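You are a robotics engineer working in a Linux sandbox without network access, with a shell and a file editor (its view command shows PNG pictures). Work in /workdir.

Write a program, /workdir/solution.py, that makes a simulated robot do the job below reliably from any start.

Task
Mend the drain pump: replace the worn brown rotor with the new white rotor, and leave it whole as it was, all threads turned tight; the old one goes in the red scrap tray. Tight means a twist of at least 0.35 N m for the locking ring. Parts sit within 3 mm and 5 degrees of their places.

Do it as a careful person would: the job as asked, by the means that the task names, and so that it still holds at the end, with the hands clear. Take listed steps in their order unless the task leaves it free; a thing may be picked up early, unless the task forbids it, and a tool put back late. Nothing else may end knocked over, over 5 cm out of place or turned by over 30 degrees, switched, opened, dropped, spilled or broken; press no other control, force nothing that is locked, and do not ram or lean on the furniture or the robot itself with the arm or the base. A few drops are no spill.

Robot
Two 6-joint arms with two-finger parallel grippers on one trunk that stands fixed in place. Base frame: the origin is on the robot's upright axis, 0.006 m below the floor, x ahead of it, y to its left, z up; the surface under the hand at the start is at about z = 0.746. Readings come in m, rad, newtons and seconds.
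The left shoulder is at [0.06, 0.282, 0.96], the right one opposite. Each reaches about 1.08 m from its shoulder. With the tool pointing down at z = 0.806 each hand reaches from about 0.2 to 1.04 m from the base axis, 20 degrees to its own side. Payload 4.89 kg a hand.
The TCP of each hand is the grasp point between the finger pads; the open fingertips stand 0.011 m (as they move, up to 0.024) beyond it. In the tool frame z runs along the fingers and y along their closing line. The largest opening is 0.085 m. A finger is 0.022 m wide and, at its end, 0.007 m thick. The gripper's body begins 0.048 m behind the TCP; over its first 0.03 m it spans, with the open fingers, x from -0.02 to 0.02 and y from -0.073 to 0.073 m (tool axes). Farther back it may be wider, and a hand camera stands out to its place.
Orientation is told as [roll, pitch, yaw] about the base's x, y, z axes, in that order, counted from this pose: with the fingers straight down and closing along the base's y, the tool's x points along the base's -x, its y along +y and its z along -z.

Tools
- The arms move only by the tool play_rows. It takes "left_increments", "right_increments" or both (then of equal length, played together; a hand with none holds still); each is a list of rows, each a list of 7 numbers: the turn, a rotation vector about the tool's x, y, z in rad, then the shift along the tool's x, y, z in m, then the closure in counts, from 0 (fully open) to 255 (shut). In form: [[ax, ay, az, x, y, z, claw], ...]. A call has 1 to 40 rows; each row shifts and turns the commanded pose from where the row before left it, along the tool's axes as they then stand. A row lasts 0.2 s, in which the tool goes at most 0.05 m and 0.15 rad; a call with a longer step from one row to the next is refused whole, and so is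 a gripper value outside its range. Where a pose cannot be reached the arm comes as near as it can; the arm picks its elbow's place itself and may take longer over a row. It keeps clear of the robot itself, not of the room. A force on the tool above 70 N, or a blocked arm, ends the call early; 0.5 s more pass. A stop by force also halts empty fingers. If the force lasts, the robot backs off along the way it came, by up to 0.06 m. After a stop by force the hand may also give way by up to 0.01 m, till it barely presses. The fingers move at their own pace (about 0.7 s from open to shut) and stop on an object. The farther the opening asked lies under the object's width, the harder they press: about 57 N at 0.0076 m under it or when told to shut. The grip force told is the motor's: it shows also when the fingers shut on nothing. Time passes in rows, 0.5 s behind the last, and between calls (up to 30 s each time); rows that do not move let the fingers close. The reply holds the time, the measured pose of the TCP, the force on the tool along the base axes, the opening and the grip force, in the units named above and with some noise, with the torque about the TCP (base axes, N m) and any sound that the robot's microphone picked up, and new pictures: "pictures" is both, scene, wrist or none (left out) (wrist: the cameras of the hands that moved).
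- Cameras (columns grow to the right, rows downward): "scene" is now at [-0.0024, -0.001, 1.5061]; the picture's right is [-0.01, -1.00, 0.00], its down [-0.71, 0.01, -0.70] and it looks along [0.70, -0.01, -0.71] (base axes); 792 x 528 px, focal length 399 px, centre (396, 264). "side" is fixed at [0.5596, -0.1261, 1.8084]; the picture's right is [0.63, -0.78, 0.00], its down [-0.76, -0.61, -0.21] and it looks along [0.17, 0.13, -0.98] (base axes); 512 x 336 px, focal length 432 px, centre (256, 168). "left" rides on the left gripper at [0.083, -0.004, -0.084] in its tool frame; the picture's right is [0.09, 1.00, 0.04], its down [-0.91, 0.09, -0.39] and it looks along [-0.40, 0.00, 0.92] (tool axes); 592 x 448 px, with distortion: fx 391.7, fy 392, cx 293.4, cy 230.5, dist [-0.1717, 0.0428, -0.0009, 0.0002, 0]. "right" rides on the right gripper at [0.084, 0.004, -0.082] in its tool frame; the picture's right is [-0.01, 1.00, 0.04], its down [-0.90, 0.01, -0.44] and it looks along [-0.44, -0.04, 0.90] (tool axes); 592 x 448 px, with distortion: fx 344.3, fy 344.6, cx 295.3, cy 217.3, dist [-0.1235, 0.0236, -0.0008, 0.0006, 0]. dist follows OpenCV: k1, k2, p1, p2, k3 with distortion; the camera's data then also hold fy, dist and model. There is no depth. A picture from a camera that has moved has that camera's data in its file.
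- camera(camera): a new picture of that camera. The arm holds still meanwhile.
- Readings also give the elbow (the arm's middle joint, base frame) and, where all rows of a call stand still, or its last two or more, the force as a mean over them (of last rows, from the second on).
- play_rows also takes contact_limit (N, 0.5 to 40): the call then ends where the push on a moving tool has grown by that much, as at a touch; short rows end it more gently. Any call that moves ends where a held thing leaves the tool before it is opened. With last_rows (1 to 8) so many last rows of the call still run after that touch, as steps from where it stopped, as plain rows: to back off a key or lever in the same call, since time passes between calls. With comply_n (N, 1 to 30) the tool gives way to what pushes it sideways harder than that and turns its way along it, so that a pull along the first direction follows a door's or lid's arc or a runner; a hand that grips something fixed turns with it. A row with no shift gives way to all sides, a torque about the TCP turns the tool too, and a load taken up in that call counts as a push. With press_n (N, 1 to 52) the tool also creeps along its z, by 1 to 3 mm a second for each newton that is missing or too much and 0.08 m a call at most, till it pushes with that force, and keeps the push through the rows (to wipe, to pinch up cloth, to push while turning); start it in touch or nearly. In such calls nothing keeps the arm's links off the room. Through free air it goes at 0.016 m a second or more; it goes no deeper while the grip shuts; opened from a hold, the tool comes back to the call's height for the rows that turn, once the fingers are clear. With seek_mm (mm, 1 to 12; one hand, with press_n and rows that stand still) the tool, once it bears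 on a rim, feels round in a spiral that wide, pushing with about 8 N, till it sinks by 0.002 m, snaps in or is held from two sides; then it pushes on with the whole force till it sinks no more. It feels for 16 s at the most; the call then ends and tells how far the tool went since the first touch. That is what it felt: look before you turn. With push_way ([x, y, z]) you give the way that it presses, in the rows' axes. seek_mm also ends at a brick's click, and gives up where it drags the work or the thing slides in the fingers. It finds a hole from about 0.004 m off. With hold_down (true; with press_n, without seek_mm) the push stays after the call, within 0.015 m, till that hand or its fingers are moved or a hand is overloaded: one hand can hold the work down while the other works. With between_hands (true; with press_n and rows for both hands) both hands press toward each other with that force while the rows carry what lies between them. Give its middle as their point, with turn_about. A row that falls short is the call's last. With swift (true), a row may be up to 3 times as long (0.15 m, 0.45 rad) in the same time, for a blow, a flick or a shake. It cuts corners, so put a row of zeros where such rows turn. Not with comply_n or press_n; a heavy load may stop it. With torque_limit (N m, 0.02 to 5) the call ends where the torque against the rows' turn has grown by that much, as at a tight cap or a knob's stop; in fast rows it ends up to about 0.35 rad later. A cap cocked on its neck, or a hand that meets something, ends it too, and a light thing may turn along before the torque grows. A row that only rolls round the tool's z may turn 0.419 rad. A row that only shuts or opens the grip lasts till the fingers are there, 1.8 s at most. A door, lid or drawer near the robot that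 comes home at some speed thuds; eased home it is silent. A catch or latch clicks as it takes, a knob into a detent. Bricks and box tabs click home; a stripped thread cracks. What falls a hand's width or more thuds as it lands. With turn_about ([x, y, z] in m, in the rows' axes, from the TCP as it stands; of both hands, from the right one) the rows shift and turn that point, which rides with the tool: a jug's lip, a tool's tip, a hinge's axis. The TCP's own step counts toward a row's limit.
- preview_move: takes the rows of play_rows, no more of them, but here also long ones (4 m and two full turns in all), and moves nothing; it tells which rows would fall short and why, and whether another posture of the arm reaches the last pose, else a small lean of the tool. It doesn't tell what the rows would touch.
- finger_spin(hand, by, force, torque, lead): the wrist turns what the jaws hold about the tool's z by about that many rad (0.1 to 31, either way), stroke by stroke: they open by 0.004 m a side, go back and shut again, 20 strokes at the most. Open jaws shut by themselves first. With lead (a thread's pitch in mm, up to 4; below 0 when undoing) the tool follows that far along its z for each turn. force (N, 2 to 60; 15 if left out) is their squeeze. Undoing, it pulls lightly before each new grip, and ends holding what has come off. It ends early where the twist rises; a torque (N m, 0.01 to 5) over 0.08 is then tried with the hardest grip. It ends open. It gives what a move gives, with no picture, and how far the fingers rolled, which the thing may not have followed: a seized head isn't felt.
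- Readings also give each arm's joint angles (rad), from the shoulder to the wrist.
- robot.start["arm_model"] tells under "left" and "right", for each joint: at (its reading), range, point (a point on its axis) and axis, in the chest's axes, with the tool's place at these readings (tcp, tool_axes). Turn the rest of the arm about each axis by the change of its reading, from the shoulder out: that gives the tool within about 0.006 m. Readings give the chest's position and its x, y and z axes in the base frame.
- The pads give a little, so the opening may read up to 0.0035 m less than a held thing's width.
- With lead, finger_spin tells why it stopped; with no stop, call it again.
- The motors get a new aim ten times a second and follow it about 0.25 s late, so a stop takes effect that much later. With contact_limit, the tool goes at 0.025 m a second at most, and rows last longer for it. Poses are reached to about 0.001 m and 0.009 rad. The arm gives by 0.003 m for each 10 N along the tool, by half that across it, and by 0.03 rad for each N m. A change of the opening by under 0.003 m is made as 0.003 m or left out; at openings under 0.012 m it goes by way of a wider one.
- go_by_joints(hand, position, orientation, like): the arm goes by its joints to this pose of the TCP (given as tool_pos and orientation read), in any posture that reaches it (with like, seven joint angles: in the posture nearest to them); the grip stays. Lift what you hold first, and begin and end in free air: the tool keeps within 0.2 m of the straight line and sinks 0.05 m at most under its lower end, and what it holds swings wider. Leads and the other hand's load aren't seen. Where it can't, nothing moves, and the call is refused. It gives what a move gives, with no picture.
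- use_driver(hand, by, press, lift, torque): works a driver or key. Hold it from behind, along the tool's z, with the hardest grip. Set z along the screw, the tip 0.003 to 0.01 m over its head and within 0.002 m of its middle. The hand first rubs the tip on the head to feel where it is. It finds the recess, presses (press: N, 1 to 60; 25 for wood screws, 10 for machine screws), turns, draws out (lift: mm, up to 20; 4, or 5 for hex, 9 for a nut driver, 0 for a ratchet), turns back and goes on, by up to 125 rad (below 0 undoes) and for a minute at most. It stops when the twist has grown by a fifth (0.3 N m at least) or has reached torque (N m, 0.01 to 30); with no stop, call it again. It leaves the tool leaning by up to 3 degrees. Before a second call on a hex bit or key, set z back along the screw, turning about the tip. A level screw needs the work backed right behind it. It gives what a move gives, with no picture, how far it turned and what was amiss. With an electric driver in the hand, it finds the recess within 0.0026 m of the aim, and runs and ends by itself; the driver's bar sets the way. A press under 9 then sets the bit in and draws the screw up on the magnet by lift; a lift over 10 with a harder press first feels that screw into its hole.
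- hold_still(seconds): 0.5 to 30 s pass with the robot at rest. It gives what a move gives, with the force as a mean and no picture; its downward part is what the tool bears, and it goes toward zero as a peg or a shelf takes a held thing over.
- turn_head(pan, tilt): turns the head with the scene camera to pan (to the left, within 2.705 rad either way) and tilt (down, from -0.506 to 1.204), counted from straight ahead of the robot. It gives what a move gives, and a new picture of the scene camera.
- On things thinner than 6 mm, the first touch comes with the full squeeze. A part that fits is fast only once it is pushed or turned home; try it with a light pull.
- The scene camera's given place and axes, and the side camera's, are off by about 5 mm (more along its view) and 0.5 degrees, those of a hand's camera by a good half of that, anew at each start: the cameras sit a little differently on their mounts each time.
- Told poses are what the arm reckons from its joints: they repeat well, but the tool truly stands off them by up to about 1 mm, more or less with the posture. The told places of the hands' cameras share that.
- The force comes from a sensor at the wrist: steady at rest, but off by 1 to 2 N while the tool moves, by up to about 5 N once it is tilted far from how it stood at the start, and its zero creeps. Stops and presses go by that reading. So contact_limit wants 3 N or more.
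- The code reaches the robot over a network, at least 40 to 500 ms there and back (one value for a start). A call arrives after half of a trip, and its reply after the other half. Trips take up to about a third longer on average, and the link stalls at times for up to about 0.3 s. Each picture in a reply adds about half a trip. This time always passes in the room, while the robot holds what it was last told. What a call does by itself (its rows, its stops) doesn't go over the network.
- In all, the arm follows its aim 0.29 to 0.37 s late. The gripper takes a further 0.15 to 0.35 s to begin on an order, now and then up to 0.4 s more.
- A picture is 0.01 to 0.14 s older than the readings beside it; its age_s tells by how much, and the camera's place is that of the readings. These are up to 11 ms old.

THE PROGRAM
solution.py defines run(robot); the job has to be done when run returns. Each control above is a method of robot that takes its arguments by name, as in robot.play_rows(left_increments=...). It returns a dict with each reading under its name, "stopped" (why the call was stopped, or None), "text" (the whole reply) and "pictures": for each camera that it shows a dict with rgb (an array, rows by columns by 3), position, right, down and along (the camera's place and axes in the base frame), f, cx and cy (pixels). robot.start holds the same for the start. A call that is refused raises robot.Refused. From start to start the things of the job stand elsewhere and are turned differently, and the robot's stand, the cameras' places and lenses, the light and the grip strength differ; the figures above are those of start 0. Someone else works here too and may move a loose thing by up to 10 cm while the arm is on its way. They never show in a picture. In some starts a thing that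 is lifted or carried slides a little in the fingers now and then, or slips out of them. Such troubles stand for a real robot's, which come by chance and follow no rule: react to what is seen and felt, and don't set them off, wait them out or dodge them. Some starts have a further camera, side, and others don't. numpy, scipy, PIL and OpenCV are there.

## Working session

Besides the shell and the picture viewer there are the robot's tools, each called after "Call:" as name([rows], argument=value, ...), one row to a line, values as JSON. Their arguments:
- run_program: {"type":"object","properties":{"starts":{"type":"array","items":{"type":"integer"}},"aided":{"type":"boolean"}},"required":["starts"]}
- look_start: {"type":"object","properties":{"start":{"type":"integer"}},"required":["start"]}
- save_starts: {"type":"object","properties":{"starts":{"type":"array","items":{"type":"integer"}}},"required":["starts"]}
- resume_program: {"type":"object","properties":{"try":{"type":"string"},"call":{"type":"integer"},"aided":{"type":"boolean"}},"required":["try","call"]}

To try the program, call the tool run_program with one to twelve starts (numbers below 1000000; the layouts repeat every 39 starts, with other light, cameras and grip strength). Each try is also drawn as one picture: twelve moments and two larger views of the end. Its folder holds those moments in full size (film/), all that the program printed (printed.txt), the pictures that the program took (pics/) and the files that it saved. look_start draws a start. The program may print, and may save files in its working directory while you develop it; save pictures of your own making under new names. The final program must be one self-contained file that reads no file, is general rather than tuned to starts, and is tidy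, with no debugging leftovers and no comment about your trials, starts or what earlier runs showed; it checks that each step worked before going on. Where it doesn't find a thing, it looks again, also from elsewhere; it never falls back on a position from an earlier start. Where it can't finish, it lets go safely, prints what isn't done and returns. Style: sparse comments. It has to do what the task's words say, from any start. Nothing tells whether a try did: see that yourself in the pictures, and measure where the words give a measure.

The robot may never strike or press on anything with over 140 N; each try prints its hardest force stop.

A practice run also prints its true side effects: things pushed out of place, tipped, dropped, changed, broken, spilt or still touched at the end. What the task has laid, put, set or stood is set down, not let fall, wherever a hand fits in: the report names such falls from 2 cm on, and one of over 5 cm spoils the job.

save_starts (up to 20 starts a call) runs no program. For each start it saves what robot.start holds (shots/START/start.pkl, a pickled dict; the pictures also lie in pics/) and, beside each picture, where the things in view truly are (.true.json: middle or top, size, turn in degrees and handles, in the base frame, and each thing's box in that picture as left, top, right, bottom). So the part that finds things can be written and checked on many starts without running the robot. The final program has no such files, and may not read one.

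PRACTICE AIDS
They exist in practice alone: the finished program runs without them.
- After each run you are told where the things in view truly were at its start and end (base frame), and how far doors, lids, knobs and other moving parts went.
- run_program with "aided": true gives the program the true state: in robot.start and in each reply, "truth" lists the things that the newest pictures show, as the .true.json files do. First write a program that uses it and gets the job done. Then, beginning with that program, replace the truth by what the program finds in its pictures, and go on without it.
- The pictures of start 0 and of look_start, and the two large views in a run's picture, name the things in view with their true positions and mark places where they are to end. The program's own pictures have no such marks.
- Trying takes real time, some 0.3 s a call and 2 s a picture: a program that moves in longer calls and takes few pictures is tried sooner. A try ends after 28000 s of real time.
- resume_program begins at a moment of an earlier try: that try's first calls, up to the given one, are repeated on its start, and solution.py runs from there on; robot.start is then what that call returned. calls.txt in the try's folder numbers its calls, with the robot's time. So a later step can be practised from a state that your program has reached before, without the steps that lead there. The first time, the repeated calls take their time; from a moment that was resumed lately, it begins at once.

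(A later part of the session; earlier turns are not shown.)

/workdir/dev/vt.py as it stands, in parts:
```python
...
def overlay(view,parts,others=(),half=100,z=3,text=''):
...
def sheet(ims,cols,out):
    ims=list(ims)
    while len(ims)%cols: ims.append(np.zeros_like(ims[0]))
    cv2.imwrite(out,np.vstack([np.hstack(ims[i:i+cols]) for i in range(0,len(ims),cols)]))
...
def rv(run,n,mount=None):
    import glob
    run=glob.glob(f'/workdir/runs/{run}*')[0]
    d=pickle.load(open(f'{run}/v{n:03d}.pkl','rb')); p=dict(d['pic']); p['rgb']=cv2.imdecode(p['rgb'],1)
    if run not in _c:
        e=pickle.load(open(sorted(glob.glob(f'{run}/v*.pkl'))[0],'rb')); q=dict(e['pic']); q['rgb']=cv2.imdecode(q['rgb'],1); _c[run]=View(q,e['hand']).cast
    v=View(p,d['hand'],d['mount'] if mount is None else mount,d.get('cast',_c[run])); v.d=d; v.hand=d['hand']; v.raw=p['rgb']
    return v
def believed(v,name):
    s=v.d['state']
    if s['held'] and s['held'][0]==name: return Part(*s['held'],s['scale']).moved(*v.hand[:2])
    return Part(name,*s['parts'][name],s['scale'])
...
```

```bash
cd /workdir && cat src/d_job.py
```

```text
@dataclass(frozen=True, eq=False)
class Grasp:
    pose: tuple
    width: float
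    opening: float
    slant: float

    def backed(self, distance):
        return self.pose[0] - distance * self.pose[1][:, 2], self.pose[1]


def raised(pose, rise):
    return pose[0] + rise * UP, pose[1]


class Worker:
    """Looks for parts, takes them and sets them down, keeping clear of what is on the bench."""

    def __init__(self, arm, bench):
        self.arm, self.bench = arm, bench
        self.palette = Palette()
        self.held = None

    def room(self, pose, width, held=None, without=None):
        middles, radii = self.arm.balls(pose, width)
        if held:
            rims = held.moved(*pose).outline(pose[0] + 1, 0.012)[0]
            middles, radii = np.vstack([middles, rims]), np.r_[radii, np.zeros(len(rims))]
        return (self.bench.distance(middles, without) - radii).min()

    def waypoint(self, pose, height):
        position = np.r_[pose[0][:2], height]
        inward = unit((self.arm.shoulder - position) * [1, 1, 0])
        for _ in range(25):
            if self.arm.spare_reach(position, pose[1][:, 2]) > 0.008:
                break
            position = position + 0.01 * inward
        return position, self.arm.axes_for(position, pose[1][:, 2], self.arm.roll(*pose))

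    def travel(self, goal):
        arm = self.arm
        pace = 0.025 if self.held else 0.04
        wanted = min(0.02, *(self.room(pose, arm.width, self.held) - 0.002 for pose in (arm.pose, goal)))
        top = max(arm.position[2], goal[0][2])
        best = -np.inf, None
        for rise in (None, 0.0, 0.03, 0.06, 0.1, 0.14, 0.2):
            vias = [] if rise is None else [self.waypoint(pose, top + rise) for pose in (arm.pose, goal)]
            stops = [arm.pose, *vias, goal]
            poses = [pose for leg in zip(stops, stops[1:]) for pose in arm.path(*leg, pace)]
            room = min(self.room(pose, arm.width, self.held)
                       if arm.spare_reach(pose[0], pose[1][:, 2]) > 0 else -1 for pose in poses)
            best = max(best, (room, poses), key=lambda entry: entry[0])
            if room >= wanted:
                break
        if best[0] < min(wanted, 0.005) - 0.004:
            raise Hitch("there is no clear way for the hand")
        arm.follow(best[1])

    def viewpoints(self, target, distance, roll, lean):
        """Poses from which the camera sees target, beginning with the one asked for."""
        arm = self.arm
        outward = unit((target - arm.shoulder) * [1, 1, 0])
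        choices = [(farther / 0.06 + more / 0.25 + abs(other) / 0.4, farther, more, other)
                   for farther in (0, 0.03, 0.06, 0.1, 0.15) for more in np.arange(0, 0.9, 0.1)
                   for other in (0, -0.4, 0.4, -0.8, 0.8, -1.3, 1.3, -1.9, 1.9)]
        for _, farther, more, other in sorted(choices):
            pointing = np.sin(lean + more) * outward - np.cos(lean + more) * UP
            axes = arm.axes_for(target, pointing, roll + other)
            position = target - axes @ (arm.eye + (distance + farther) * arm.gaze)
            if arm.reaches(position, axes) and self.room((position, axes), arm.width, self.held) > 0.015:
                sight = target - np.arange(0.05, distance, 0.01)[:, None] * (axes @ arm.gaze)
                if self.bench.distance(sight).min() > 0.004:
                    yield position, axes

    def look(self, target, distance=0.19, roll=0.0, lean=0.0, unlike=None):
        """A picture of target; with unlike, from another direction than that view's."""
        for pose in self.viewpoints(target, distance, roll, lean):
            if unlike is None or angle_between(pose[1] @ self.arm.gaze, unit(target - unlike.eye)) > 0.35:
                self.travel(pose)
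                return self.arm.picture()
        raise Hitch("the camera cannot get a view of the place")

    def overviews(self, near):
        """Views from high up that cover the bench, beginning near this place."""
        places = [self.bench.point(x, y, BOARD_TOP)
                  for x, y in ((0, -170), (170, 20), (-170, 20), (280, -200), (-280, -200),
                               (420, 50), (-420, 50), (0, -380))]
        places.sort(key=lambda place: np.linalg.norm(place - near))
        for roll in (0.0, 1.6, -1.6):
            for place in places if roll == 0 else places[:3]:
                if next(self.viewpoints(place, 0.36, roll, 0), None):
                    yield place, self.look(place, 0.36, roll)

    def examine(self, name, place, expected=None):
        """Look closely at a place from two sides. Gives the part, if it is there or nearby."""
        bench = self.bench
        views = [self.look(place, roll=0.9)]
        views.append(self.look(place, roll=-0.3, unlike=views[0]))
        others = bench.solids(name)
        score, part = refine(expected, views, self.palette, others) if expected else (0, None)
        likes = [self.palette.likeness(name, view) for view in views]
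        heights = np.arange(bench.height(TABLE_TOP) + 0.008, bench.height(50), 0.008)
        for patch in patches(views, likes, place, 0.13, heights, 2 * bench.seat(name).radius)[:3]:
            if score < CLEAR_MATCH:
                score, part = max((score, part), recognise(name, patch, bench.scale, views, self.palette, others),
                                  key=lambda result: result[0])
        if score < FAIR_MATCH or part.lowest < bench.height(TABLE_TOP) - 0.006:
            return None
        return part

    def likely_places(self, name, view, middle):
        bench = self.bench
        colours = [(self.palette.likeness(name, view), self.palette.darkness(view))]
        model, rated = bench.seat(name), []
        for place in patches([view], [colours[0][0]], middle, 0.35, [bench.height(BOARD_TOP + 25)], 2 * model.radius):
            if (place - bench.origin) @ bench.axes[:, 1] < 0.2:
                overlap, part = max((align(replace(model, foot=place - axis * model.length / 2, axis=axis), [view], colours)
                                     for axis in leaning_axes(resting_tilts(name), 0.6)), key=lambda entry: entry[0])
                rated.append((overlap, part.middle))
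        return [place for overlap, place in sorted(rated, key=lambda entry: -entry[0])[:3] if overlap > 0.35]

    def search(self, name, near):
        tried = []
        for middle, view in self.overviews(near):
            for place in self.likely_places(name, view, middle):
                fresh = sum(np.linalg.norm(place - other) < 0.03 for other in tried) < 2
                if fresh and next(self.viewpoints(place, 0.19, 0, 0), None):
                    tried.append(place)
                    part = self.examine(name, place)
                    if part:
                        return part
        raise Hitch(f"the {name} is nowhere to be seen")

    def locate(self, name):
        bench = self.bench
        self.arm.open()
        last = bench.parts.get(name)
        part = last and self.examine(name, last.middle, last)
        if not part:
            bench.parts.pop(name, None)
            part = self.search(name, last.middle if last else self.arm.position)
        elif np.linalg.norm(part.middle - last.middle) > 0.05:
            bench.parts[name] = part
            part = self.examine(name, part.middle, part) or part
        bench.parts[name] = part
        return part

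    def locate_tray(self):
        bench = self.bench
        foot = bench.height(BOARD_TOP)
        near = bench.tray.middle if bench.tray else self.arm.position
        tray = bench.tray and tray_in(self.look(near, 0.32), near, foot)
        views = self.overviews(near)
        while not tray:
            middle, view = next(views, (None, None))
            if view is None:
                raise Hitch("the scrap tray is nowhere to be seen")
            tray = tray_in(view, middle, foot)
        bench.tray = tray

    def free_spot(self):
        """A place on the bare table, near the pump and well away from everything."""
        bench, cell = self.bench, 0.005
        for middle, view in self.overviews(bench.point(0, -170, TABLE_TOP)):
            grid = level_square(np.r_[middle[:2], bench.height(TABLE_TOP)], cell, 60)
            bare = sample(cv2.medianBlur(self.palette.likeness("table", view), 5), view.project(grid)) > 0.3
            room = cv2.distanceTransform(np.pad(bare, 1).astype(np.uint8), cv2.DIST_L2, 5)[1:-1, 1:-1] * cell
            for part in bench.parts.values():
                room = np.minimum(room, np.linalg.norm((grid - part.middle)[..., :2], axis=-1) - 0.05)
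            cost = np.linalg.norm(grid - bench.origin, axis=-1) - 3 * np.minimum(room, 0.09)
            for spot in grid[room > 0.06][np.argsort(cost[room > 0.06])]:
                if self.arm.spare_reach(spot + 0.15 * UP, -UP) > 0.05:
                    return spot
        raise Hitch("there is no free place on the table")

    def grasps(self, part, greatest_slant):
        """Grasps that the arm reaches with room for the hand, the plainest first."""
        arm, choices = self.arm, []
        first, second = across(part.axis)
        for way, (width, limit) in zip((-1, 1), GRIPS[part.name]):
            width *= part.scale
            for around in np.radians(np.arange(0, 360, 15)):
                closing = np.cos(around) * first + np.sin(around) * second
                for lean in np.radians(np.arange(-80, 81, 8)) if abs(closing[2]) < 0.3 else ():
                    pointing = way * (np.cos(lean) * part.axis + np.sin(lean) * np.cross(closing, part.axis))
                    slant, tilt = angle_between(pointing, -part.axis), angle_between(pointing, -UP)
                    if slant > greatest_slant or tilt > 1.0:
                        continue
                    corner = 0.009 * np.cos(lean) + 0.011 * abs(np.sin(lean))
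                    position = part.at(limit) - way * corner * part.axis + (0.009 - finger_length(width)) * pointing
                    pose = position, np.array([np.cross(closing, pointing), closing, pointing]).T
                    cost = slant ** 2 + tilt ** 2 + 2 * abs(closing[2]) + 0.01 * abs(arm.roll(*pose))
                    choices += [(cost + extra, Grasp(pose, width, min(width + gap, FULL_OPENING), slant), margin)
                                for extra, gap, margin in ((0, 0.024, 0.001), (0.5, 0.012, 0.0), (3, 0.008, -0.002))]
        for _, grasp, margin in sorted(choices, key=lambda choice: choice[0]):
            poses = grasp.pose, grasp.backed(0.02), grasp.backed(0.045), raised(grasp.pose, 0.03)
            if all(arm.reaches(*pose) and self.room(pose, grasp.opening, without=part.name) > margin for pose in poses):
                yield grasp

    def placing(self, held, axes, width, goal, rise):
        """The pose, nearest to these axes, that puts the held part at goal coming from above."""
        now = axes @ held.axis
        hinge = np.cross(now, goal.axis)
        hinge = unit(hinge) if np.linalg.norm(hinge) > 1e-6 else axes[:, 1]
        righted = turn(hinge * angle_between(now, goal.axis)) @ axes
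        for around in sorted(np.radians(np.arange(-180, 180, 15)), key=abs):
            turned = turn(goal.axis * around) @ righted
            pose = goal.foot - turned @ held.foot, turned
            if (angle_between(turned[:, 2], -UP) < 1.05 and abs(turned[2, 1]) < 0.3
                    and self.arm.reaches(*pose) and self.arm.reaches(*raised(pose, rise), spare=0.004)
                    and self.room(pose, width + 0.008, without=held.name) > -0.002):
                return pose
        return None

    def take(self, part, grasp):
        """Close the fingers on the part, if it is still where it was seen."""
        arm = self.arm
        self.travel(grasp.backed(0.045))
        self.confirm(part)
        arm.open(grasp.opening)
        arm.trim(grasp.backed(0.045))
        if arm.slide(0.045 * grasp.pose[1][:, 2], 0.005, contact_limit=5):
            raise Hitch(f"the fingers met something on the way to the {part.name}")
        arm.trim(grasp.pose)
        self.confirm(part)
        arm.shut(grasp.width)
        self.hold(part)

    def hold(self, part):
        self.bench.parts.pop(part.name, None)
        self.held = part.seen_from(*self.arm.pose)

    def confirm(self, part):
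        views, others = [self.arm.picture()], self.bench.solids(part.name)
        seen, = fit([part], views, 0.003 * np.eye(3), (), others)
        if (np.linalg.norm(seen.foot - part.foot) > 0.004
                or match_score(seen, views, self.palette, others) < 0.7 * FAIR_MATCH):
            raise Hitch(f"the {part.name} is no longer where it was")

    def check_hold(self):
        """See how the part sits in the fingers now."""
        arm, views = self.arm, [self.arm.picture()]
        x, y, z = arm.axes.T
        expected = self.held.moved(*arm.pose)
        if expected.name == "cover":
            views[0].squash(np.clip(0.01 + arm.width / 2 / expected.tubes[-1, 1], 0.9, 1))
        pads = arm.position + z * (finger_length(arm.width) - 0.007)
        shifts, turns = [0.003 * x, 0.0007 * y, 0.003 * z], [0.01 * x, 0.1 * y]
        results = []
        for sunk, swung in sorted(((s, a) for s in (0, 0.005, 0.01) for a in (0, -0.2, 0.2, -0.4, 0.4, -0.6, 0.6)),
                                  key=lambda change: change[0] / 0.02 + abs(change[1])):
            guess = expected.shifted(-pads).moved(pads - sunk * UP, turn(swung * y))
            seen, = fit([guess], views, shifts, turns)
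            results.append((match_score(seen, views, self.palette, ()), seen))
            if results[-1][0] > CLEAR_MATCH and len(results) in (1, 9):
                break
        score, seen = max(results, key=lambda result: result[0])
        if score < 0.7 * FAIR_MATCH:
            raise Hitch(f"the {seen.name} does not sit in the fingers as it should")
        self.held = seen.seen_from(*arm.pose)

    def lift(self):
        """Raise the held part straight up till it is clear of what it stood in."""
        arm, bench = self.arm, self.bench
        part = self.held.moved(*arm.pose)
        rise = 0.03
        if np.linalg.norm((part.middle - bench.origin)[:2]) < 0.04:
            rise = max(solid.foot[2] + solid.length for solid in bench.solids()) + 0.012 - part.lowest
        if arm.slide(max(rise, 0.01) * UP, 0.005, contact_limit=12):
            arm.rest()
            raise Hitch(f"the {part.name} did not come up freely")

    def bring(self, goal, rise):
        """Hold the part over goal. Gives the pose that would put it there."""
        arm = self.arm
        for approach in (self.travel, lambda pose: arm.move(pose, 0.01)):
            self.check_hold()
            pose = self.placing(self.held, arm.axes, arm.width, goal, rise)
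            if pose is None:
                raise Hitch(f"the {goal.name} cannot be put in place as it is held")
            approach(raised(pose, rise))
        return pose

    def let_go(self):
        arm = self.arm
        part = self.held.moved(*arm.pose)
        arm.open(arm.width + 0.02)
        self.held = None
        self.bench.parts[part.name] = part
        self.back_off()

    def back_off(self):
        self.arm.slide(-0.045 * self.arm.axes[:, 2], 0.01)

    def set_down(self, goal, rise=0.025):
        arm = self.arm
        pose = self.bring(goal, rise)
        touched = arm.feel((pose[0][2] + 0.006 - arm.position[2]) * UP, 0.004) or arm.feel(-0.026 * UP)
        if not touched or arm.position[2] > pose[0][2] + 0.015:
            arm.slide(0.03 * UP, 0.01)
            raise Hitch(f"the {goal.name} found no footing")
        self.let_go()

    def resting_poses(self, name, spot):
        """How the part may be laid on this spot: upright first, then with its top toward the arm."""
        inward = unit((self.arm.shoulder - spot) * [1, 1, 0])
        for tilt in resting_tilts(name):
            for axis in sorted(leaning_axes([tilt], 0.7), key=lambda axis: -axis @ inward):
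                part = Part(name, spot, axis, self.bench.scale)
                yield part.shifted(spot - np.r_[part.middle[:2], part.lowest])

    def put_aside(self, part):
        """Set the part on the free table, as near to upright as one grasp allows."""
        spot = self.free_spot()
        grasps = list(islice(self.grasps(part, np.pi), 40))
        for goal in self.resting_poses(part.name, spot):
            for grasp in grasps:
                if self.placing(part.seen_from(*grasp.pose), grasp.pose[1], grasp.width, goal, 0.03):
                    self.take(part, grasp)
                    self.lift()
                    self.set_down(goal)
                    return
        raise Hitch(f"the hand cannot get at the {part.name}")

    def fetch(self, part, goal, rise, greatest_slant):
        """Pick the part up so that it can go to goal. If that takes a fresh grip, put it aside."""
        for grasp in islice(self.grasps(part, greatest_slant), 20):
            if self.placing(part.seen_from(*grasp.pose), grasp.pose[1], grasp.width, goal, rise):
                self.take(part, grasp)
                self.lift()
                return True
        self.put_aside(part)
        return False

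    def recover(self):
        """After a hitch: end with an empty hand, clear of the work."""
        arm = self.arm
        if self.held and arm.held_width:
            try:
                self.lift()
                goals = self.resting_poses(self.held.name, self.free_spot())
                goal = next((goal for goal in goals if self.placing(self.held, arm.axes, arm.width, goal, 0.03)), None)
                if goal:
                    self.set_down(goal)
            except Hitch as hitch:
                print(f"While putting the part down: {hitch}.")
        if self.held and arm.held_width:
            arm.held_width = None
            arm.feel((self.bench.height(TABLE_TOP) - arm.position[2]) * UP, 0.003)
            self.let_go()
        if self.held:
            fallen = self.held.moved(*arm.pose)
            self.bench.parts[fallen.name] = fallen.shifted((self.bench.height(BOARD_TOP) - fallen.lowest) * UP)
            self.held = None
        arm.open(arm.width + 0.015 if arm.claw == SHUT else arm.width)
        if self.room(arm.pose, FULL_OPENING) < 0.02:
            self.back_off()


class Repair(Worker):
    """The steps of the job. Each gives True once it has seen that it is done."""

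    def __init__(self, arm, bench):
        super().__init__(arm, bench)
        self.twist = 0.0

    def survey(self):
        """Measure the pump, and with it the kit's size, the camera's mounting and the colours."""
        ring, views = self.bench.seat("ring"), []
        self.bench.parts = {name: self.bench.seat(name) for name in ("ring", "cover")}
        for distance, roll, lean in ((0.34, 0, 0), (0.24, -1.0, 0), (0.2, -2.2, 0), (0.18, -0.6, 0.4),
                                     (0.18, 0.9, 0), (0.18, 2.2, 0), (0.17, 0, 0)):
            views.append(self.look(ring.middle, distance, roll, lean))
            likes = [blueness(view) for view in views]
            places = patches(views[-1:], likes[-1:], ring.middle, 0.1, [ring.middle[2]], 0.06)
            if not places:
                raise Hitch("the locking ring is not in view")
            if len(views) == 1:
                ring = ring.shifted(places[0] - ring.middle)
            _, ring = align(ring, views, [(like, like) for like in likes])
            self.bench.origin = ring.at(-SEATS["ring"])
            self.bench.parts = {name: self.bench.seat(name) for name in ("ring", "cover")}
        cover, ring = fit([self.bench.seat("cover"), ring], views, 0.01 * np.eye(3), calibrate=True,
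                          reaches=(12, 10, 8, 6, 4, 3, 2, 2, 1.5))
        if edge_score(ring, views, [cover]) < FAIR_MATCH:
            raise Hitch("the pump's outline is not clear")
        self.arm.mount = views[0].mount
        bench = self.bench = Bench(np.r_[ring.foot[:2], cover.foot[2]], cover.scale, views)
        bench.parts = {"ring": ring, "cover": cover, "old rotor": bench.seat("old rotor")}
        bench.tray = tray_in(views[0], bench.origin, bench.height(BOARD_TOP))
        self.palette.learn("cover", views, [shown_surface(cover, view, [ring]) for view in views])
        for name, y, level in (("wood", -58, BOARD_TOP), ("table", -110, TABLE_TOP)):
            strip = np.array([bench.point(x, y, level) for x in range(-150, 150, 3)])
            self.palette.learn(name, views, [strip] * len(views))
        self.palette.tints["new rotor"] = self.palette.tints["cover"] + [0.03, -0.05, 0.45]
        return True

    def find_new_rotor(self):
        self.bench.parts["new rotor"] = self.search("new rotor", self.bench.point(*np.mean(FIXTURES["holder"], 1)))
        return True

    def on_pump(self, part):
        return (np.linalg.norm((part.middle - self.bench.origin)[:2]) < 0.04
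                and part.middle[2] > self.bench.height(-25))

    def proud(self, part):
        """How high the part stands over its seat; endless if it is off the axis or askew."""
        offset = part.middle - self.bench.seat(part.name).middle
        return offset[2] if np.linalg.norm(offset[:2]) < 0.003 and part.tilt < 0.06 else np.inf

    def grip_ring(self, ring, roll):
        arm = self.arm
        width, limit = GRIPS["ring"][0]
        width *= ring.scale
        position = ring.at(limit) + finger_length(width) * UP
        self.take(ring, Grasp((position, arm.axes_for(position, -UP, roll)), width, FULL_OPENING, 0))

    def regrip_ring(self, ring, roll):
        arm = self.arm
        width = arm.width
        position = ring.at(GRIPS["ring"][0][1]) + finger_length(width) * UP
        self.held, self.bench.parts["ring"] = None, ring
        arm.open(width + 0.014)
        arm.spin(roll - arm.roll(*arm.pose), 0.4)
        arm.trim((position, arm.axes_for(position, -UP, arm.roll(*arm.pose))))
        arm.shut(width)
        self.hold(ring)

    def unscrew(self, ring):
        """Turn the ring off its thread, and end holding it."""
        arm, end = self.arm, self.arm.roll_limit
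        arm.rest()
        unladen = arm.force[2]
        self.grip_ring(ring, end)
        for _ in range(8):
            before = arm.roll(*arm.pose)
            arm.spin(-0.3, 0.05)
            arm.spin(-end - arm.roll(*arm.pose), 0.3, PITCH)
            ring = ring.shifted(UP * PITCH * (before - arm.roll(*arm.pose)) / (2 * np.pi))
            if ring.foot[2] > self.bench.height(SEATS["ring"] + THREAD_LENGTH) - 0.0003:
                caught = arm.feel(0.004 * UP)
                arm.rest()
                if not caught and arm.force[2] > unladen - 1.5:
                    return
            self.regrip_ring(ring, end)
        raise Hitch("the ring does not come off its thread")

    def remove_ring(self):
        ring = self.locate("ring")
        if not self.on_pump(ring):
            return True
        if self.proud(ring) > (THREAD_LENGTH + 2.5) * ring.scale:
            self.put_aside(ring)
            return False
        goal = replace(ring, foot=self.free_spot(), axis=UP)
        self.twist = 0.0
        self.unscrew(ring)
        self.lift()
        self.set_down(goal)
        return False

    def remove_cover(self):
        cover = self.locate("cover")
        if not self.on_pump(cover):
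            return True
        if self.proud(cover) < 0.002:
            self.bench.origin = np.r_[cover.foot[:2], self.bench.origin[2]]
        self.put_aside(cover)
        return False

    def scrap_old_rotor(self):
        bench = self.bench
        self.locate_tray()
        rotor = self.locate("old rotor")
        if bench.tray.covers(rotor.at(25), -0.012) and rotor.lowest < bench.height(BOARD_TOP) + 0.012:
            return True
        goal = replace(rotor, foot=bench.tray.middle - 0.01 * UP, axis=UP)
        if self.fetch(rotor, goal, 0.045, 0.8):
            self.locate_tray()
            self.set_down(replace(goal, foot=bench.tray.middle - 0.01 * UP), 0.045)
        return False

    def insert(self, part, proud=0.0):
        """Fetch the part and feel it down to its seat, or to so much above it. Ends holding it."""
        arm, goal = self.arm, self.bench.seat(part.name)
        entry = ENTRIES[part.name] * goal.scale
        if not self.fetch(part, goal, entry + 0.012, 0.45):
            return False
        for _ in range(3):
            pose = self.bring(goal, entry + 0.012)
            arm.trim(raised(pose, entry + 0.012))
            home = pose[0][2] + proud
            arm.feel(-(0.008 + entry - CATCHES[part.name] * goal.scale) * UP, 0.004)
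            for _ in range(3):
                arm.feel((home - 0.004 - arm.position[2]) * UP, 0.0015)
                if arm.position[2] < home + 0.002:
                    return True
                arm.seek()
            self.lift()
        raise Hitch(f"the {part.name} does not go into its seat")

    def mount(self, name):
        part = self.locate(name)
        if self.proud(part) < 0.002:
            return True
        if self.insert(part):
            self.let_go()
        return False

    def felt_twist(self):
        readings = []
        for _ in range(4):
            self.arm.rest(1)
            readings.append(self.arm.torque[2])
        return np.mean(readings)

    def screw_down(self, ring):
        """Run the held ring down its thread till it bears, then tighten it by feel."""
        arm, end = self.arm, self.arm.roll_limit
        seat = self.bench.seat("ring").foot[2]
        for stroke in range(7):
            before = arm.roll(*arm.pose)
            press = {"press_n": 5} if stroke == 0 else {}
            if arm.spin(end - before, 0.1, PITCH, torque_limit=0.25, **press):
                break
            sunk = PITCH * (arm.roll(*arm.pose) - before) / (2 * np.pi)
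            ring = ring.shifted(-UP * min(sunk, ring.foot[2] - seat))
            self.regrip_ring(ring, -end)
        else:
            return
        if arm.roll(*arm.pose) > end - 0.8:
            self.regrip_ring(self.held.moved(*arm.pose), 0)
        for _ in range(25):
            arm.spin(0.026, 0.03)
            self.twist = self.felt_twist() if arm.torque[2] > TWIST_NEEDED else arm.torque[2]
            if self.twist > TWIST_AIM:
                return

    def fasten_ring(self):
        ring = self.locate("ring")
        proud, thread = self.proud(ring), THREAD_LENGTH * ring.scale
        if self.twist > 1.3 * TWIST_NEEDED:
            if proud < 0.0015:
                return True
            self.remove_ring()
            return False
        if proud < thread + 0.002:
            self.grip_ring(ring, -self.arm.roll_limit)
            self.screw_down(ring)
            self.let_go()
        elif self.insert(ring, thread):
            self.let_go()
        return False

    def withdraw(self):
        self.arm.open()
        self.travel(self.waypoint((self.bench.point(0, -170, 0), POINTING_DOWN), self.bench.height(0) + 0.2))
        return True

    def steps(self):
        return [("find the pump", self.survey),
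                ("find the new rotor", self.find_new_rotor),
                ("take off the locking ring", self.remove_ring),
                ("take off the cover", self.remove_cover),
                ("put the worn rotor in the scrap tray", self.scrap_old_rotor),
                ("put in the new rotor", lambda: self.mount("new rotor")),
                ("put back the cover", lambda: self.mount("cover")),
                ("screw the locking ring tight", self.fasten_ring),
                ("check the scrap tray", self.scrap_old_rotor),
                ("take the hand clear", self.withdraw)]

    def attempt(self, title, step):
        for _ in range(10):
            try:
                if step():
                    return True
            except (Hitch, self.arm.robot.Refused) as hitch:
                print(f"While trying to {title}: {hitch}.")
                with suppress(Hitch, self.arm.robot.Refused):
                    self.recover()
        return False


def sight_pump(view):
    """A first idea of the bench from the head camera: a blue ring amid wood."""
    blue, wood = blueness(view), woodness(view)
    ring_height = ROUGH_TABLE_HEIGHT + (SEATS["ring"] + 9 - TABLE_TOP) * 0.001
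    middle = view.on_level(view.centre, ring_height)
    for place in patches([view], [blue], middle, 0.9, [ring_height], 0.06):
        below = view.on_level(view.project(place), ROUGH_TABLE_HEIGHT)
        if sample(wood, view.project(level_square(below, 0.01, 10))).mean() > 0.25:
            _, ring = align(Part("ring", place - 0.009 * UP, UP, 0.001), [view], [(blue, blue)])
            return Bench(ring.at(-SEATS["ring"]), ring.scale, [view])
    return None


def find_bench(robot, arms):
    bench = sight_pump(View(robot.start["pictures"]["scene"]))
    if bench:
        return bench
    for arm in arms:
        arm.stow()
    for pan in (0.0, -0.5, 0.5, -1.0, 1.0):
        bench = sight_pump(View(robot.turn_head(pan=pan, tilt=0.8)["pictures"]["scene"]))
        if bench:
            return bench
    return None


def run(robot):
    right, left = arms = Arm(robot, "right"), Arm(robot, "left")
    bench = find_bench(robot, arms)
    if bench is None:
        print("Not done: the pump was not found, so nothing was changed.")
        return
    over_pump = bench.point(0, 0, 95)
    spare = [arm.spare_reach(over_pump, -UP) for arm in arms]
    arm, idle = (right, left) if spare[0] > min(0.03, spare[1]) else (left, right)
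    idle.stow()
    repair = Repair(arm, bench)
    steps = repair.steps()
    for index, (title, step) in enumerate(steps):
        if not repair.attempt(title, step):
            with suppress(Hitch, robot.Refused):
                repair.withdraw()
            print("Not done: " + "; ".join(title for title, _ in steps[index:]) + ".")
            return
    print(f"Done: the new rotor is in, the ring is tight ({repair.twist:.2f} N m), the worn rotor is in the tray.")
```

```bash
cd /workdir && cat dev/debug.py dev/extra.py dev/build.sh dev/brief.sh dev/vt.py dev/sub.py dev/mont.py; ls runs; ls runs/014_start1 | head -30
```

```text
# ---- debug harness (not part of the final program)
import pickle as _pk, time as _tm
np.set_printoptions(suppress=True, linewidth=200, precision=4)
_S = dict(t=0, truth={}, n=0, calls=0, depth=0)
_TN = {'ring': 'locking ring', 'cover': 'pump cover', 'old rotor': 'worn brown rotor', 'new rotor': 'white rotor'}
def _log(*a): print(f"[{_S['t']:6.1f} c{_S['calls']} v{_S['n']}]" + ' ' * _S['depth'], *a)
class _R:
    def __init__(s, r): s._r = r; s.start = r.start; s.Refused = r.Refused
    def __getattr__(s, k):
        f = getattr(s._r, k)
        def g(**kw):
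            r = f(**kw); _S['calls'] += 1; _S['t'] = r.get('t', _S['t'])
            if k == 'camera': _S['truth'] = {t['name']: t for t in r.get('truth', []) if 'centre' in t}; _S['pic'] = r['pictures'][kw['camera']]
            extra = [l for l in r['text'].split('\n') if not l.startswith(('t:', 'left', 'right', 'chest', 'head', 'taken', 'stops so'))]
            if extra: _log('   !', ' | '.join(l.split('; the commanded')[0] for l in extra)[:230])
            return r
        return g
def _cmp(p):
    t = _S['truth'].get(_TN[p.name])
    s = f"{p.name} mid {p.middle} tilt {np.degrees(p.tilt):.1f}"
    if t: s += f"  ERR {((p.middle - t['centre']) * 1000).round(1)} truetilt {t['tilt']} yaw {t['yaw']}"
    return s
def _wrap(cls, name, after=None, before=None):
    f = getattr(cls, name) if cls else globals()[name]
    def g(*a, **k):
        if before: before(*a, **k)
        r = f(*a, **k)
        if after: after(r, *a, **k)
        return r
    if cls: setattr(cls, name, g)
    else: globals()[name] = g
def _pic(v, arm):
    _S['n'] += 1
    w = _S.get('w')
    st = w and dict(origin=w.bench.origin, scale=w.bench.scale, axes=w.bench.axes, tints=dict(w.palette.tints),
                    parts={n: (p.foot, p.axis) for n, p in w.bench.parts.items()}, held=w.held and (w.held.name, w.held.foot, w.held.axis))
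    import inspect
    who = [f.function for f in inspect.stack(0)[1:12] if f.function not in ('g', '<lambda>')]
    pic = dict(_S['pic']); pic['rgb'] = cv2.imencode('.png', np.asarray(pic['rgb']))[1]
    _pk.dump(dict(pic=pic, hand=(*arm.pose, arm.width), mount=arm.mount, cast=arm.cast, truth=_S['truth'], state=st, who=who, call=_S['calls']), open(f"v{_S['n']:03d}.pkl", 'wb'))
_wrap(Arm, 'picture', _pic)
_wrap(Worker, '__init__', lambda r, s, *a: (_S.update(w=s), _log('arm', s.arm.side, 'rough', s.bench.origin)))
_wrap(None, 'match_score', lambda r, *a: _S.setdefault('sc', []).append(round(float(r), 2)))
def _sc():
    s = _S.pop('sc', []); return f"best {max(s, default=0)} of {len(s)} first {s[:2]}"
_wrap(Repair, 'survey', lambda r, s: _log('survey', _cmp(s.bench.parts['cover']), '|', _cmp(s.bench.parts['ring']), 'k', round(s.bench.scale * 1000, 4), 'mount', (s.arm.mount * 1000).round(1), 'yaw', np.degrees(turn_vector(s.bench.axes)[2]).round(1), {k: v.round(2) for k, v in s.palette.tints.items()}))
_wrap(Worker, 'examine', lambda r, s, n, *a: _log('examine', _cmp(r) if r else n + ' NONE', _sc()))
_wrap(Worker, 'confirm', lambda r, s, p: _log('confirm', _sc()))
_wrap(Worker, 'check_hold', lambda r, s: _log('hold', _cmp(s.held.moved(*s.arm.pose)), 'in hand', (s.held.foot * 1000).round(1), np.degrees(s.held.axis[:2]).round(1), _sc()))
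_wrap(Worker, 'take', lambda r, s, p, g: _log('took', p.name, 'slant', round(np.degrees(g.slant)), 'tilt', round(np.degrees(angle_between(g.pose[1][:, 2], -UP))), 'roll', round(s.arm.roll(*g.pose), 2), 'w', s.arm.width, round(g.width, 4), 'in hand', (s.held.foot * 1000).round(1), 'F', s.arm.force))
_wrap(Worker, 'let_go', None, lambda s: _log('let go', s.held.name, s.held.moved(*s.arm.pose).foot, 'F', s.arm.force))
_wrap(Worker, 'free_spot', lambda r, s: _log('spot', r, 'local', (r - s.bench.origin) @ s.bench.axes))
_wrap(Worker, 'locate_tray', lambda r, s: _log('tray', s.bench.tray.middle, s.bench.tray.half * 2, _S['truth'].get('red scrap tray', {}).get('centre')))
_wrap(Arm, 'feel', lambda r, s, *a: _log('feel', r, (a[0] * 1000).round(1)[2], s.position, 'F', s.force))
_wrap(Arm, 'seek', lambda r, s: _log('seek', s.position, 'F', s.force))
_wrap(Arm, 'spin', lambda r, s, a, *b, **k: _log('spin', round(a, 2), 'roll', round(s.roll(*s.pose), 3), s.position, 'F', s.force, 'T', s.torque, s.width))
_wrap(Arm, 'rest', lambda r, s, n=3: n == 1 and s.held_width and _log('  T', s.torque))
_wrap(Repair, 'felt_twist', lambda r, s, *a: _log('twist', round(r, 2)))
_wrap(Repair, 'attempt', None, lambda s, t, *a: _log('==', t, 'cpu', round(_tm.process_time(), 1)))
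class _Abort(Exception): pass
def _hitch(*a):
    _S['h'] = _S.get('h', 0) + 1
    if _S['h'] > _MAXH: raise _Abort
_wrap(Worker, 'recover', None, _hitch)
def _budget(*a):
    if _S['n'] > _MAXV: raise _Abort
_wrap(Arm, 'picture', None, _budget)
_MAXH, _MAXV = 4, 130
_run = run
def run(robot):
    try: _run(_R(robot))
    except _Abort: print('ABORT')
    finally: print(' ' * 2600)
_seen=set()
def _extra(r, s, n):
    key=(n, s.on_pump(r))
    if key in _seen: return
    _seen.add(key)
    for d,roll,lean in ((0.17,0,0.5),(0.17,-0.5,0.8),(0.15,2.0,0)):
        with suppress(Hitch): s.look(r.middle,d,roll,lean); _log('extra',key)
_wrap(Worker,'locate',_extra)
_MAXH=1
def brownness(view): return woodness(view) * (1 - redness(view))
def _nosearch(s,n,*a):
    _S['ns']=_S.get('ns',0)+1
    if _S['ns']>1: raise _Abort
_wrap(Worker,'search',None,_nosearch)
_seen|={('ring',True),('ring',False),('cover',True),('cover',False)}
#!/bin/bash
cd /workdir; cat src/a_vision.py src/b_find.py src/c_arm.py src/d_job.py > dev/sol.py
cat dev/sol.py "$@" > solution.py; python3 -c "import ast;ast.parse(open('/workdir/solution.py').read())"
#!/bin/bash
for d in "$@"; do echo "##### $d"; grep "While\|Done\|Not done\|ABORT\|NONE\|twist\|arm \|   !\|Error\|seek" $d/printed.txt | grep -v "changed by as much" | cut -c1-${W:-210}; done
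import sys, json, pickle, time
sys.path.insert(0,'/workdir/src')
from sol import *
np.set_printoptions(suppress=True, linewidth=200, precision=4)
def load(f):
    p=json.load(open(f+'.json')); p['rgb']=cv2.imread(f+'.png')[:,:,::-1].copy(); return p
def handview(f,start,arm,w=0.085,mount=None):
    d=pickle.load(open(f'/workdir/shots/{start}/start.pkl','rb')); p0=d['pictures'][arm]
    R0=Rotation.from_euler('xyz',d[arm+'_orientation']).as_matrix()@POINTING_DOWN
    cp=R0.T@(p0['position']-d[arm+'_tool_pos']); cR=R0.T@np.array([p0[k] for k in('right','down','along')]).T
    p=load(f); R=np.array([p[k] for k in('right','down','along')]).T@cR.T
    v=View(p,(np.array(p['position'])-R@cp,R,w),mount); v.hand=(np.array(p['position'])-R@cp,R,w); return v
def overlay(view,parts,others=(),half=100,z=3,text=''):
    c=view.project(parts[0].middle).round().astype(int)
    im=cv2.copyMakeBorder((view.rgb*(0.6+0.4*view.clear[...,None])*min(2.5,110/view.rgb.mean())).clip(0,255).astype(np.uint8),400,400,400,400,0)
    c=np.clip(c,-200,700)
    im=im[c[1]-half+400:c[1]+half+400,c[0]-half+400:c[0]+half+400]
    im=cv2.resize(im,(int(2*half*z),)*2,interpolation=cv2.INTER_CUBIC)[:,:,::-1].copy()
    for p in parts:
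        pts,n=view.edges(p,[q for q in parts if q is not p]+list(others))
        for q in (view.project(pts)-c+half+0.5)*z-0.5:
            cv2.circle(im,tuple((q*16).astype(int)),10,(0,255,255),-1,cv2.LINE_AA,4)
    cv2.putText(im,text,(3,14),0,0.45,(255,255,255),1)
    return im
def sheet(ims,cols,out):
    ims=list(ims)
    while len(ims)%cols: ims.append(np.zeros_like(ims[0]))
    cv2.imwrite(out,np.vstack([np.hstack(ims[i:i+cols]) for i in range(0,len(ims),cols)]))
TN = {'ring': 'locking ring', 'cover': 'pump cover', 'old rotor': 'worn brown rotor', 'new rotor': 'white rotor'}
_c={}
def rv(run,n,mount=None):
    import glob
    run=glob.glob(f'/workdir/runs/{run}*')[0]
    d=pickle.load(open(f'{run}/v{n:03d}.pkl','rb')); p=dict(d['pic']); p['rgb']=cv2.imdecode(p['rgb'],1)
    if run not in _c:
        e=pickle.load(open(sorted(glob.glob(f'{run}/v*.pkl'))[0],'rb')); q=dict(e['pic']); q['rgb']=cv2.imdecode(q['rgb'],1); _c[run]=View(q,e['hand']).cast
    v=View(p,d['hand'],d['mount'] if mount is None else mount,d.get('cast',_c[run])); v.d=d; v.hand=d['hand']; v.raw=p['rgb']
    return v
def believed(v,name):
    s=v.d['state']
    if s['held'] and s['held'][0]==name: return Part(*s['held'],s['scale']).moved(*v.hand[:2])
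    return Part(name,*s['parts'][name],s['scale'])
def true_part(v,name,k):
    t=v.d['truth'][TN[name]]
    return Part(name,np.array(t['centre'])-UP*SHAPES[name][-1,3]*k/2,UP,k)
def pal(v):
    p=Palette(); p.tints=v.d['state']['tints']; return p
def sub(f,a,b):
    f={'a':'a_vision','b':'b_find','c':'c_arm','d':'d_job'}.get(f,f); f=f if '/' in f else f'/workdir/src/{f}.py'
    s=open(f).read(); assert s.count(a)==1,(f,a,s.count(a)); open(f,'w').write(s.replace(a,b))
import sys, numpy as np, cv2
# usage: mont.py out cols scale files...
out, cols, sc = sys.argv[1], int(sys.argv[2]), float(sys.argv[3])
ims=[]
for f in sys.argv[4:]:
    crop=None
    if ':' in f: f,c=f.split(':'); crop=list(map(int,c.split(',')))
    im=cv2.imread(f)
    if crop: im=im[crop[1]:crop[3],crop[0]:crop[2]]
    im=cv2.resize(im,None,fx=sc,fy=sc,interpolation=cv2.INTER_CUBIC if sc>1 else cv2.INTER_AREA)
    cv2.putText(im,f.split('/')[-1][:-4],(4,14),0,0.45,(0,255,255),1)
    ims.append(im)
h=max(i.shape[0] for i in ims);w=max(i.shape[1] for i in ims)
ims=[cv2.copyMakeBorder(i,0,h-i.shape[0],0,w-i.shape[1],0) for i in ims]
while len(ims)%cols: ims.append(np.zeros_like(ims[0]))
cv2.imwrite(out,np.vstack([np.hstack(ims[i:i+cols]) for i in range(0,len(ims),cols)]))
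004_start0
005_start0
006_start0
007_start0
008_start0
009_start0
009_start1
010_start0
011_start0
012_start0
012_start21
013_start0
013_start19
014_start1
014_start13
014_start18
014_start19
014_start32
014_start36
calls.txt
film
film.png
pics
printed.txt
solution.py
v001.pkl
v002.pkl
v003.pkl
v004.pkl
v005.pkl
v006.pkl
v007.pkl
v008.pkl
v009.pkl
v010.pkl
v011.pkl
v012.pkl
v013.pkl
v014.pkl
v015.pkl
v016.pkl
v017.pkl
v018.pkl
v019.pkl
v020.pkl
v021.pkl
v022.pkl
v023.pkl
v024.pkl
```

```bash
cd /workdir && grep -v '^\s*$' runs/014_start36/printed.txt | cut -c1-220 | head -120
```

```text
[   6.6 c1 v0] arm right rough [ 0.5726 -0.4656  0.8393]
[   6.6 c1 v0] == find the pump cpu 1.4
[  37.4 c15 v7] survey cover mid [ 0.5916 -0.4627  0.8578] tilt 0.0  ERR [-0.4 -0.7  0.8] truetilt 0 yaw -87.0 | ring mid [ 0.5915 -0.4628  0.842 ] tilt 0.0  ERR [-0.5 -0.8  1. ] truetilt 0 yaw -33.0 k 1.0219 mount [ 1.1
[  37.4 c15 v7] == find the new rotor cpu 2.8
[  49.2 c21 v10] examine new rotor mid [ 0.6475 -0.6558  0.7924] tilt 0.0  ERR [ 0.5 -0.8  0.4] truetilt 0 yaw 39.0 best 0.77 of 5 first [0.77, 0.76]
[  49.2 c21 v10] == take off the locking ring cpu 3.9
[  57.7 c25 v12] examine ring mid [ 0.5916 -0.4628  0.8417] tilt 0.0  ERR [-0.4 -0.8  0.7] truetilt 0 yaw -33.0 best 0.81 of 2 first [0.81, 0.79]
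[  61.2 c27 v13] spot [ 0.433  -0.4619  0.7502] local [-0.0092 -0.1582 -0.0848]
[  70.2 c30 v14] confirm best 0.72 of 1 first [0.72]
[  73.4 c32 v15] confirm best 0.7 of 1 first [0.7]
[  76.1 c33 v15] took ring slant 0 tilt 0 roll 2.8 w 0.0588 0.0593 in hand [ 0.1  0.1 22. ] F [1.39 1.68 0.19]
[  78.1 c34 v15] spin -0.3 roll 2.504 [ 0.5915 -0.4628  0.855 ] F [0.5 0.  0.2] T [ 0.03  0.04 -0.01] 0.0588
[  82.6 c35 v15] spin -5.31 roll -2.813 [ 0.5914 -0.4629  0.8566] F [ 2.6  2.8 -0.3] T [ 0.13 -0.04 -0.02] 0.0588
[  88.2 c37 v15] spin 5.61 roll 2.799 [ 0.5909 -0.4633  0.8562] F [ 0.3  0.2 -0.2] T [-0.03  0.06  0.01] 0.0736
[  96.3 c42 v15] spin -0.3 roll 2.504 [ 0.5915 -0.4626  0.8565] F [ 0.5  0.3 -0.3] T [-0.05  0.06 -0.02] 0.0596
[ 100.8 c43 v15] spin -5.31 roll -2.807 [ 0.5916 -0.4627  0.8583] F [ 0.4 -0.2 -0.3] T [ 0.05  0.05 -0.03] 0.0596
[ 106.0 c45 v15] spin 5.61 roll 2.812 [ 0.5911 -0.4626  0.8579] F [ 0.4  0.2 -0.1] T [-0.03  0.06  0.  ] 0.0745
[ 110.5 c47 v15] spin -0.3 roll 2.505 [ 0.5911 -0.4627  0.8582] F [ 0.1 -0.3  0. ] T [ 0.04  0.   -0.02] 0.0596
[ 114.9 c48 v15] spin -5.31 roll -2.801 [ 0.5909 -0.4621  0.8598] F [ 0.7  0.1 -0.1] T [-0.21  0.23 -0.03] 0.0596
[ 120.2 c50 v15] spin 5.61 roll 2.805 [ 0.5911 -0.4623  0.8594] F [ 0.1  0.  -0.4] T [0.   0.01 0.  ] 0.0736
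[ 124.5 c52 v15] spin -0.3 roll 2.505 [ 0.5911 -0.4624  0.8597] F [ 0.1  0.2 -0.2] T [-0.01  0.02 -0.01] 0.0591
[ 129.1 c53 v15] spin -5.31 roll -2.805 [ 0.5915 -0.4627  0.8607] F [ 0.6 -0.3 -0.4] T [0.04 0.09 0.01] 0.0591
[ 130.7 c54 v15] feel False 4.0 [ 0.5913 -0.4626  0.8647] F [ 0.6  0.3 -0.4]
[ 135.0 c57 v16] hold ring mid [ 0.5885 -0.461   0.8986] tilt 6.6  ERR [-2.5  2.  -7.4] truetilt 1 yaw 175.0 in hand [-2.   0.4 24.7] [-6.4  0.3] best 0.39 of 21 first [0.37, 0.27]
[ 141.1 c59 v17] hold ring mid [ 0.4352 -0.465   0.7914] tilt 6.6  ERR [-0.8  0.   0.4] truetilt 6 yaw 160.0 in hand [-0.1  0.1 17. ] [0.2 0.1] best 0.8 of 21 first [0.23, 0.8]
While trying to take off the locking ring: the ring cannot be put in place as it is held.
[ 151.4 c62 v18] spot [ 0.423  -0.3419  0.7502] local [-0.1296 -0.1619 -0.0848]
[ 166.2 c64 v18] feel False -238.4 [ 0.3221 -0.4385  0.8021] F [0.8 0.2 0.1]
[ 166.2 c64 v18] let go ring [ 0.3223 -0.4384  0.7851] F [0.8 0.2 0.1]
While trying to take off the locking ring: there is no clear way for the hand.
While trying to take off the locking ring: there is no clear way for the hand.
While trying to take off the locking ring: there is no clear way for the hand.
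While trying to take off the locking ring: there is no clear way for the hand.
ABORT
```

```bash
cd /workdir/dev && cat > ../tmp/u1.py <<'E'
from vt import *
ims=[]
for n in (15,16,17):
    v=rv('014_start36',n); k=v.d['state']['scale']
    t=v.d['truth']['locking ring']; print(n,t['centre'],t['tilt'],v.hand[0],v.hand[2], v.d['who'][:4])
    print(' true in hand',(np.array(t['centre'])-v.hand[0])@v.hand[1]*1000)
    ims.append(overlay(v,[believed(v,'ring')],half=150,z=1.6,text=str(n)))
sheet(ims,3,'/workdir/tmp/o.png')
E
PYTHONPATH=. python3 ../tmp/u1.py; sed -n 50,70p ../runs/014_start36/calls.txt | cut -c1-200; for d in ../runs/014*; do grep "hold ring" $d/printed.txt | cut -c1-200; done
```

```text
50 120.2 s play_rows
51 122.5 s play_rows
52 124.5 s play_rows
53 129.1 s play_rows
54 130.7 s play_rows
55 132.2 s play_rows
56 135.0 s play_rows
57 135.2 s camera
58 141.1 s play_rows
59 141.3 s camera
60 144.1 s play_rows
61 151.4 s play_rows
62 151.6 s camera
63 160.6 s play_rows
64 166.2 s play_rows
65 167.7 s play_rows
66 169.5 s play_rows
67 170.5 s play_rows
68 172.0 s play_rows
[ 124.5 c56 v16] hold ring mid [ 0.8486 -0.0183  0.8896] tilt 0.8  ERR [-0.4 -0.3  0.6] truetilt 1 yaw 156.0 in hand [-0.3  0.1 22.6] [0.3 0.5] best 0.61 of 1 first [0.61]
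[ 129.8 c58 v17] hold ring mid [ 0.7324 -0.1252  0.7758] tilt 0.1  ERR [-0.6  0.8  0.8] truetilt 0 yaw 157.0 in hand [-0.2 -0.  22.6] [0.4 0.6] best 0.7 of 1 first [0.7]
[ 127.3 c57 v16] hold ring mid [ 0.842  -0.0459  0.8823] tilt 0.6  ERR [ 0.   0.1 -0.7] truetilt 1 yaw 165.0 in hand [-0.1  0.2 21.9] [-0.2 -0. ] best 0.56 of 1 first [0.56]
[ 132.7 c59 v17] hold ring mid [ 0.7298 -0.161   0.7664] tilt 0.2  ERR [-0.2  0.  -0.6] truetilt 0 yaw 150.0 in hand [ 0.2  0.1 21.8] [-0.1 -0.2] best 0.81 of 1 first [0.81]
[ 381.5 c194 v62] hold ring mid [ 0.7304 -0.1614  0.7712] tilt 0.3  ERR [-0.6  0.6  0.2] truetilt 0 yaw 150.0 in hand [-0.7  0.1 21.7] [0.1 0.1] best 0.84 of 1 first [0.84]
[ 386.9 c196 v63] hold ring mid [ 0.8424 -0.0459  0.8826] tilt 0.2  ERR [ 0.4  0.1 -0.4] truetilt 0 yaw 150.0 in hand [-0.7  0.2 21.6] [0.2 0. ] best 0.79 of 1 first [0.79]
[ 126.6 c56 v16] hold ring mid [ 0.7512 -0.0808  0.8932] tilt 0.8  ERR [-0.8  0.2  0.2] truetilt 0 yaw 155.0 in hand [-0.5 -0.3 22.9] [0.4 0.6] best 0.7 of 1 first [0.7]
[ 132.0 c58 v17] hold ring mid [ 0.6196 -0.1685  0.7796] tilt 0.3  ERR [-0.4  0.5 -0.4] truetilt 1 yaw 162.0 in hand [-0.6 -0.2 22.7] [0.4 0.4] best 0.82 of 1 first [0.82]
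[ 497.9 c240 v72] hold ring mid [ 0.6201 -0.1687  0.7846] tilt 0.2  ERR [0.1 0.3 0.6] truetilt 0 yaw 162.0 in hand [-0.3  0.2 22.4] [ 0.5 -0.3] best 0.83 of 1 first [0.83]
[ 503.3 c242 v73] hold ring mid [ 0.7522 -0.0819  0.8928] tilt 0.2  ERR [ 0.2  0.1 -0.2] truetilt 0 yaw 162.0 in hand [-0.7 -0.3 22.3] [ 0.5 -0.4] best 0.79 of 1 first [0.79]
[ 547.6 c266 v81] hold ring mid [ 0.7542 -0.0776  0.8969] tilt 13.9  ERR [ 0.2  0.4 -0.1] truetilt 14 yaw 163.0 in hand [ 1.9 -0.4 23.6] [-11.1   1.1] best 0.78 of 1 first [0.78]
[ 549.5 c268 v82] hold ring mid [ 0.7513 -0.0814  0.8921] tilt 0.6  ERR [0.3 0.6 0.1] truetilt 1 yaw 164.0 in hand [ 2.4 -1.1 23.6] [-10.9   1.6] best 0.79 of 1 first [0.79]
[ 138.7 c56 v16] hold ring mid [0.8004 0.113  0.8832] tilt 0.3  ERR [-0.6  0.   1.2] truetilt 0 yaw 176.0 in hand [-0.1 -0.1 22.5] [ 0.3 -0. ] best 0.86 of 1 first [0.86]
[ 144.6 c58 v17] hold ring mid [ 0.6851 -0.0018  0.7739] tilt 0.4  ERR [0.1 0.2 0.9] truetilt 0 yaw 161.0 in hand [-0.4 -0.  22.5] [ 0.1 -0.1] best 0.85 of 1 first [0.85]
[ 444.7 c196 v60] hold ring mid [ 0.6849 -0.0024  0.7796] tilt 0.1  ERR [-0.1 -0.4  0.6] truetilt 0 yaw 161.0 in hand [-0.6  0.2 23.3] [-0.1 -0.1] best 0.81 of 1 first [0.81]
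[ 450.4 c198 v61] hold ring mid [0.8015 0.1126 0.8861] tilt 0.4  ERR [ 0.5 -0.4  1.1] truetilt 0 yaw 161.0 in hand [-1.1  0.1 19.6] [ 0.2 -0. ] best 0.81 of 21 first [0.41, 0.81]
[ 130.8 c55 v16] hold ring mid [0.7827 0.0744 0.8921] tilt 0.3  ERR [-0.3  0.4  0.1] truetilt 0 yaw -123.0 in hand [-0.4  0.1 21.1] [ 0.1 -0.1] best 0.82 of 1 first [0.82]
[ 136.4 c57 v17] hold ring mid [ 0.6707 -0.043   0.7751] tilt 0.3  ERR [-0.3  0.   0.1] truetilt 1 yaw -138.0 in hand [-0.6  0.  20.9] [ 0.2 -0. ] best 0.81 of 1 first [0.81]
[ 460.3 c218 v69] hold ring mid [ 0.6705 -0.0422  0.7794] tilt 0.2  ERR [ 0.5 -0.2  0.4] truetilt 0 yaw -138.0 in hand [ 0.2  0.  22.2] [0.3 0. ] best 0.79 of 1 first [0.79]
[ 466.1 c220 v70] hold ring mid [0.7831 0.074  0.8912] tilt 0.3  ERR [0.1 0.  0.2] truetilt 0 yaw -138.0 in hand [ 0.2 -0.  22.5] [0.4 0. ] best 0.78 of 1 first [0.78]
[ 135.0 c57 v16] hold ring mid [ 0.5885 -0.461   0.8986] tilt 6.6  ERR [-2.5  2.  -7.4] truetilt 1 yaw 175.0 in hand [-2.   0.4 24.7] [-6.4  0.3] best 0.39 of 21 first [0.37, 0.27]
[ 141.1 c59 v17] hold ring mid [ 0.4352 -0.465   0.7914] tilt 6.6  ERR [-0.8  0.   0.4] truetilt 6 yaw 160.0 in hand [-0.1  0.1 17. ] [0.2 0.1] best 0.8 of 21 first [0.23, 0.8]Traceback (most recent call last):
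  File "/workdir/dev/../tmp/u1.py", line 1, in <module>
    from vt import *
  File "/workdir/dev/vt.py", line 3, in <module>
    from sol import *
  File "/workdir/dev/sol.py", line 10, in <module>
    import cv2
ModuleNotFoundError: No module named 'cv2'
```

View /workdir/tmp/o.png

```text
The path /workdir/tmp/o.png does not exist. Please provide a valid path.
```

```bash
cd /workdir/dev && echo $PYTHONPATH; which python3; cat > /workdir/dev/py <<'E'
#!/bin/bash
PYTHONPATH=/workdir/dev:$PYTHONPATH exec python3 "$@"
E
chmod +x py; ./py ../tmp/u1.py
```

```text
/bin/python3
15 [0.592, -0.462, 0.841] 0 [ 0.5913 -0.4634  0.8544] 0.0851 ['confirm', 'take', 'grip_ring', 'unscrew']
 true in hand [ 0.6754 -1.4257 13.3986]
16 [0.591, -0.463, 0.906] 1 [ 0.5911 -0.4624  0.9146] 0.0588 ['check_hold', 'bring', 'set_down', 'remove_ring']
 true in hand [0.2596 0.5153 8.6022]
17 [0.436, -0.465, 0.791] 6 [ 0.436  -0.4657  0.7996] 0.0588 ['check_hold', 'bring', 'set_down', 'remove_ring']
 true in hand [ 0.4042 -0.4537  8.607 ]
```

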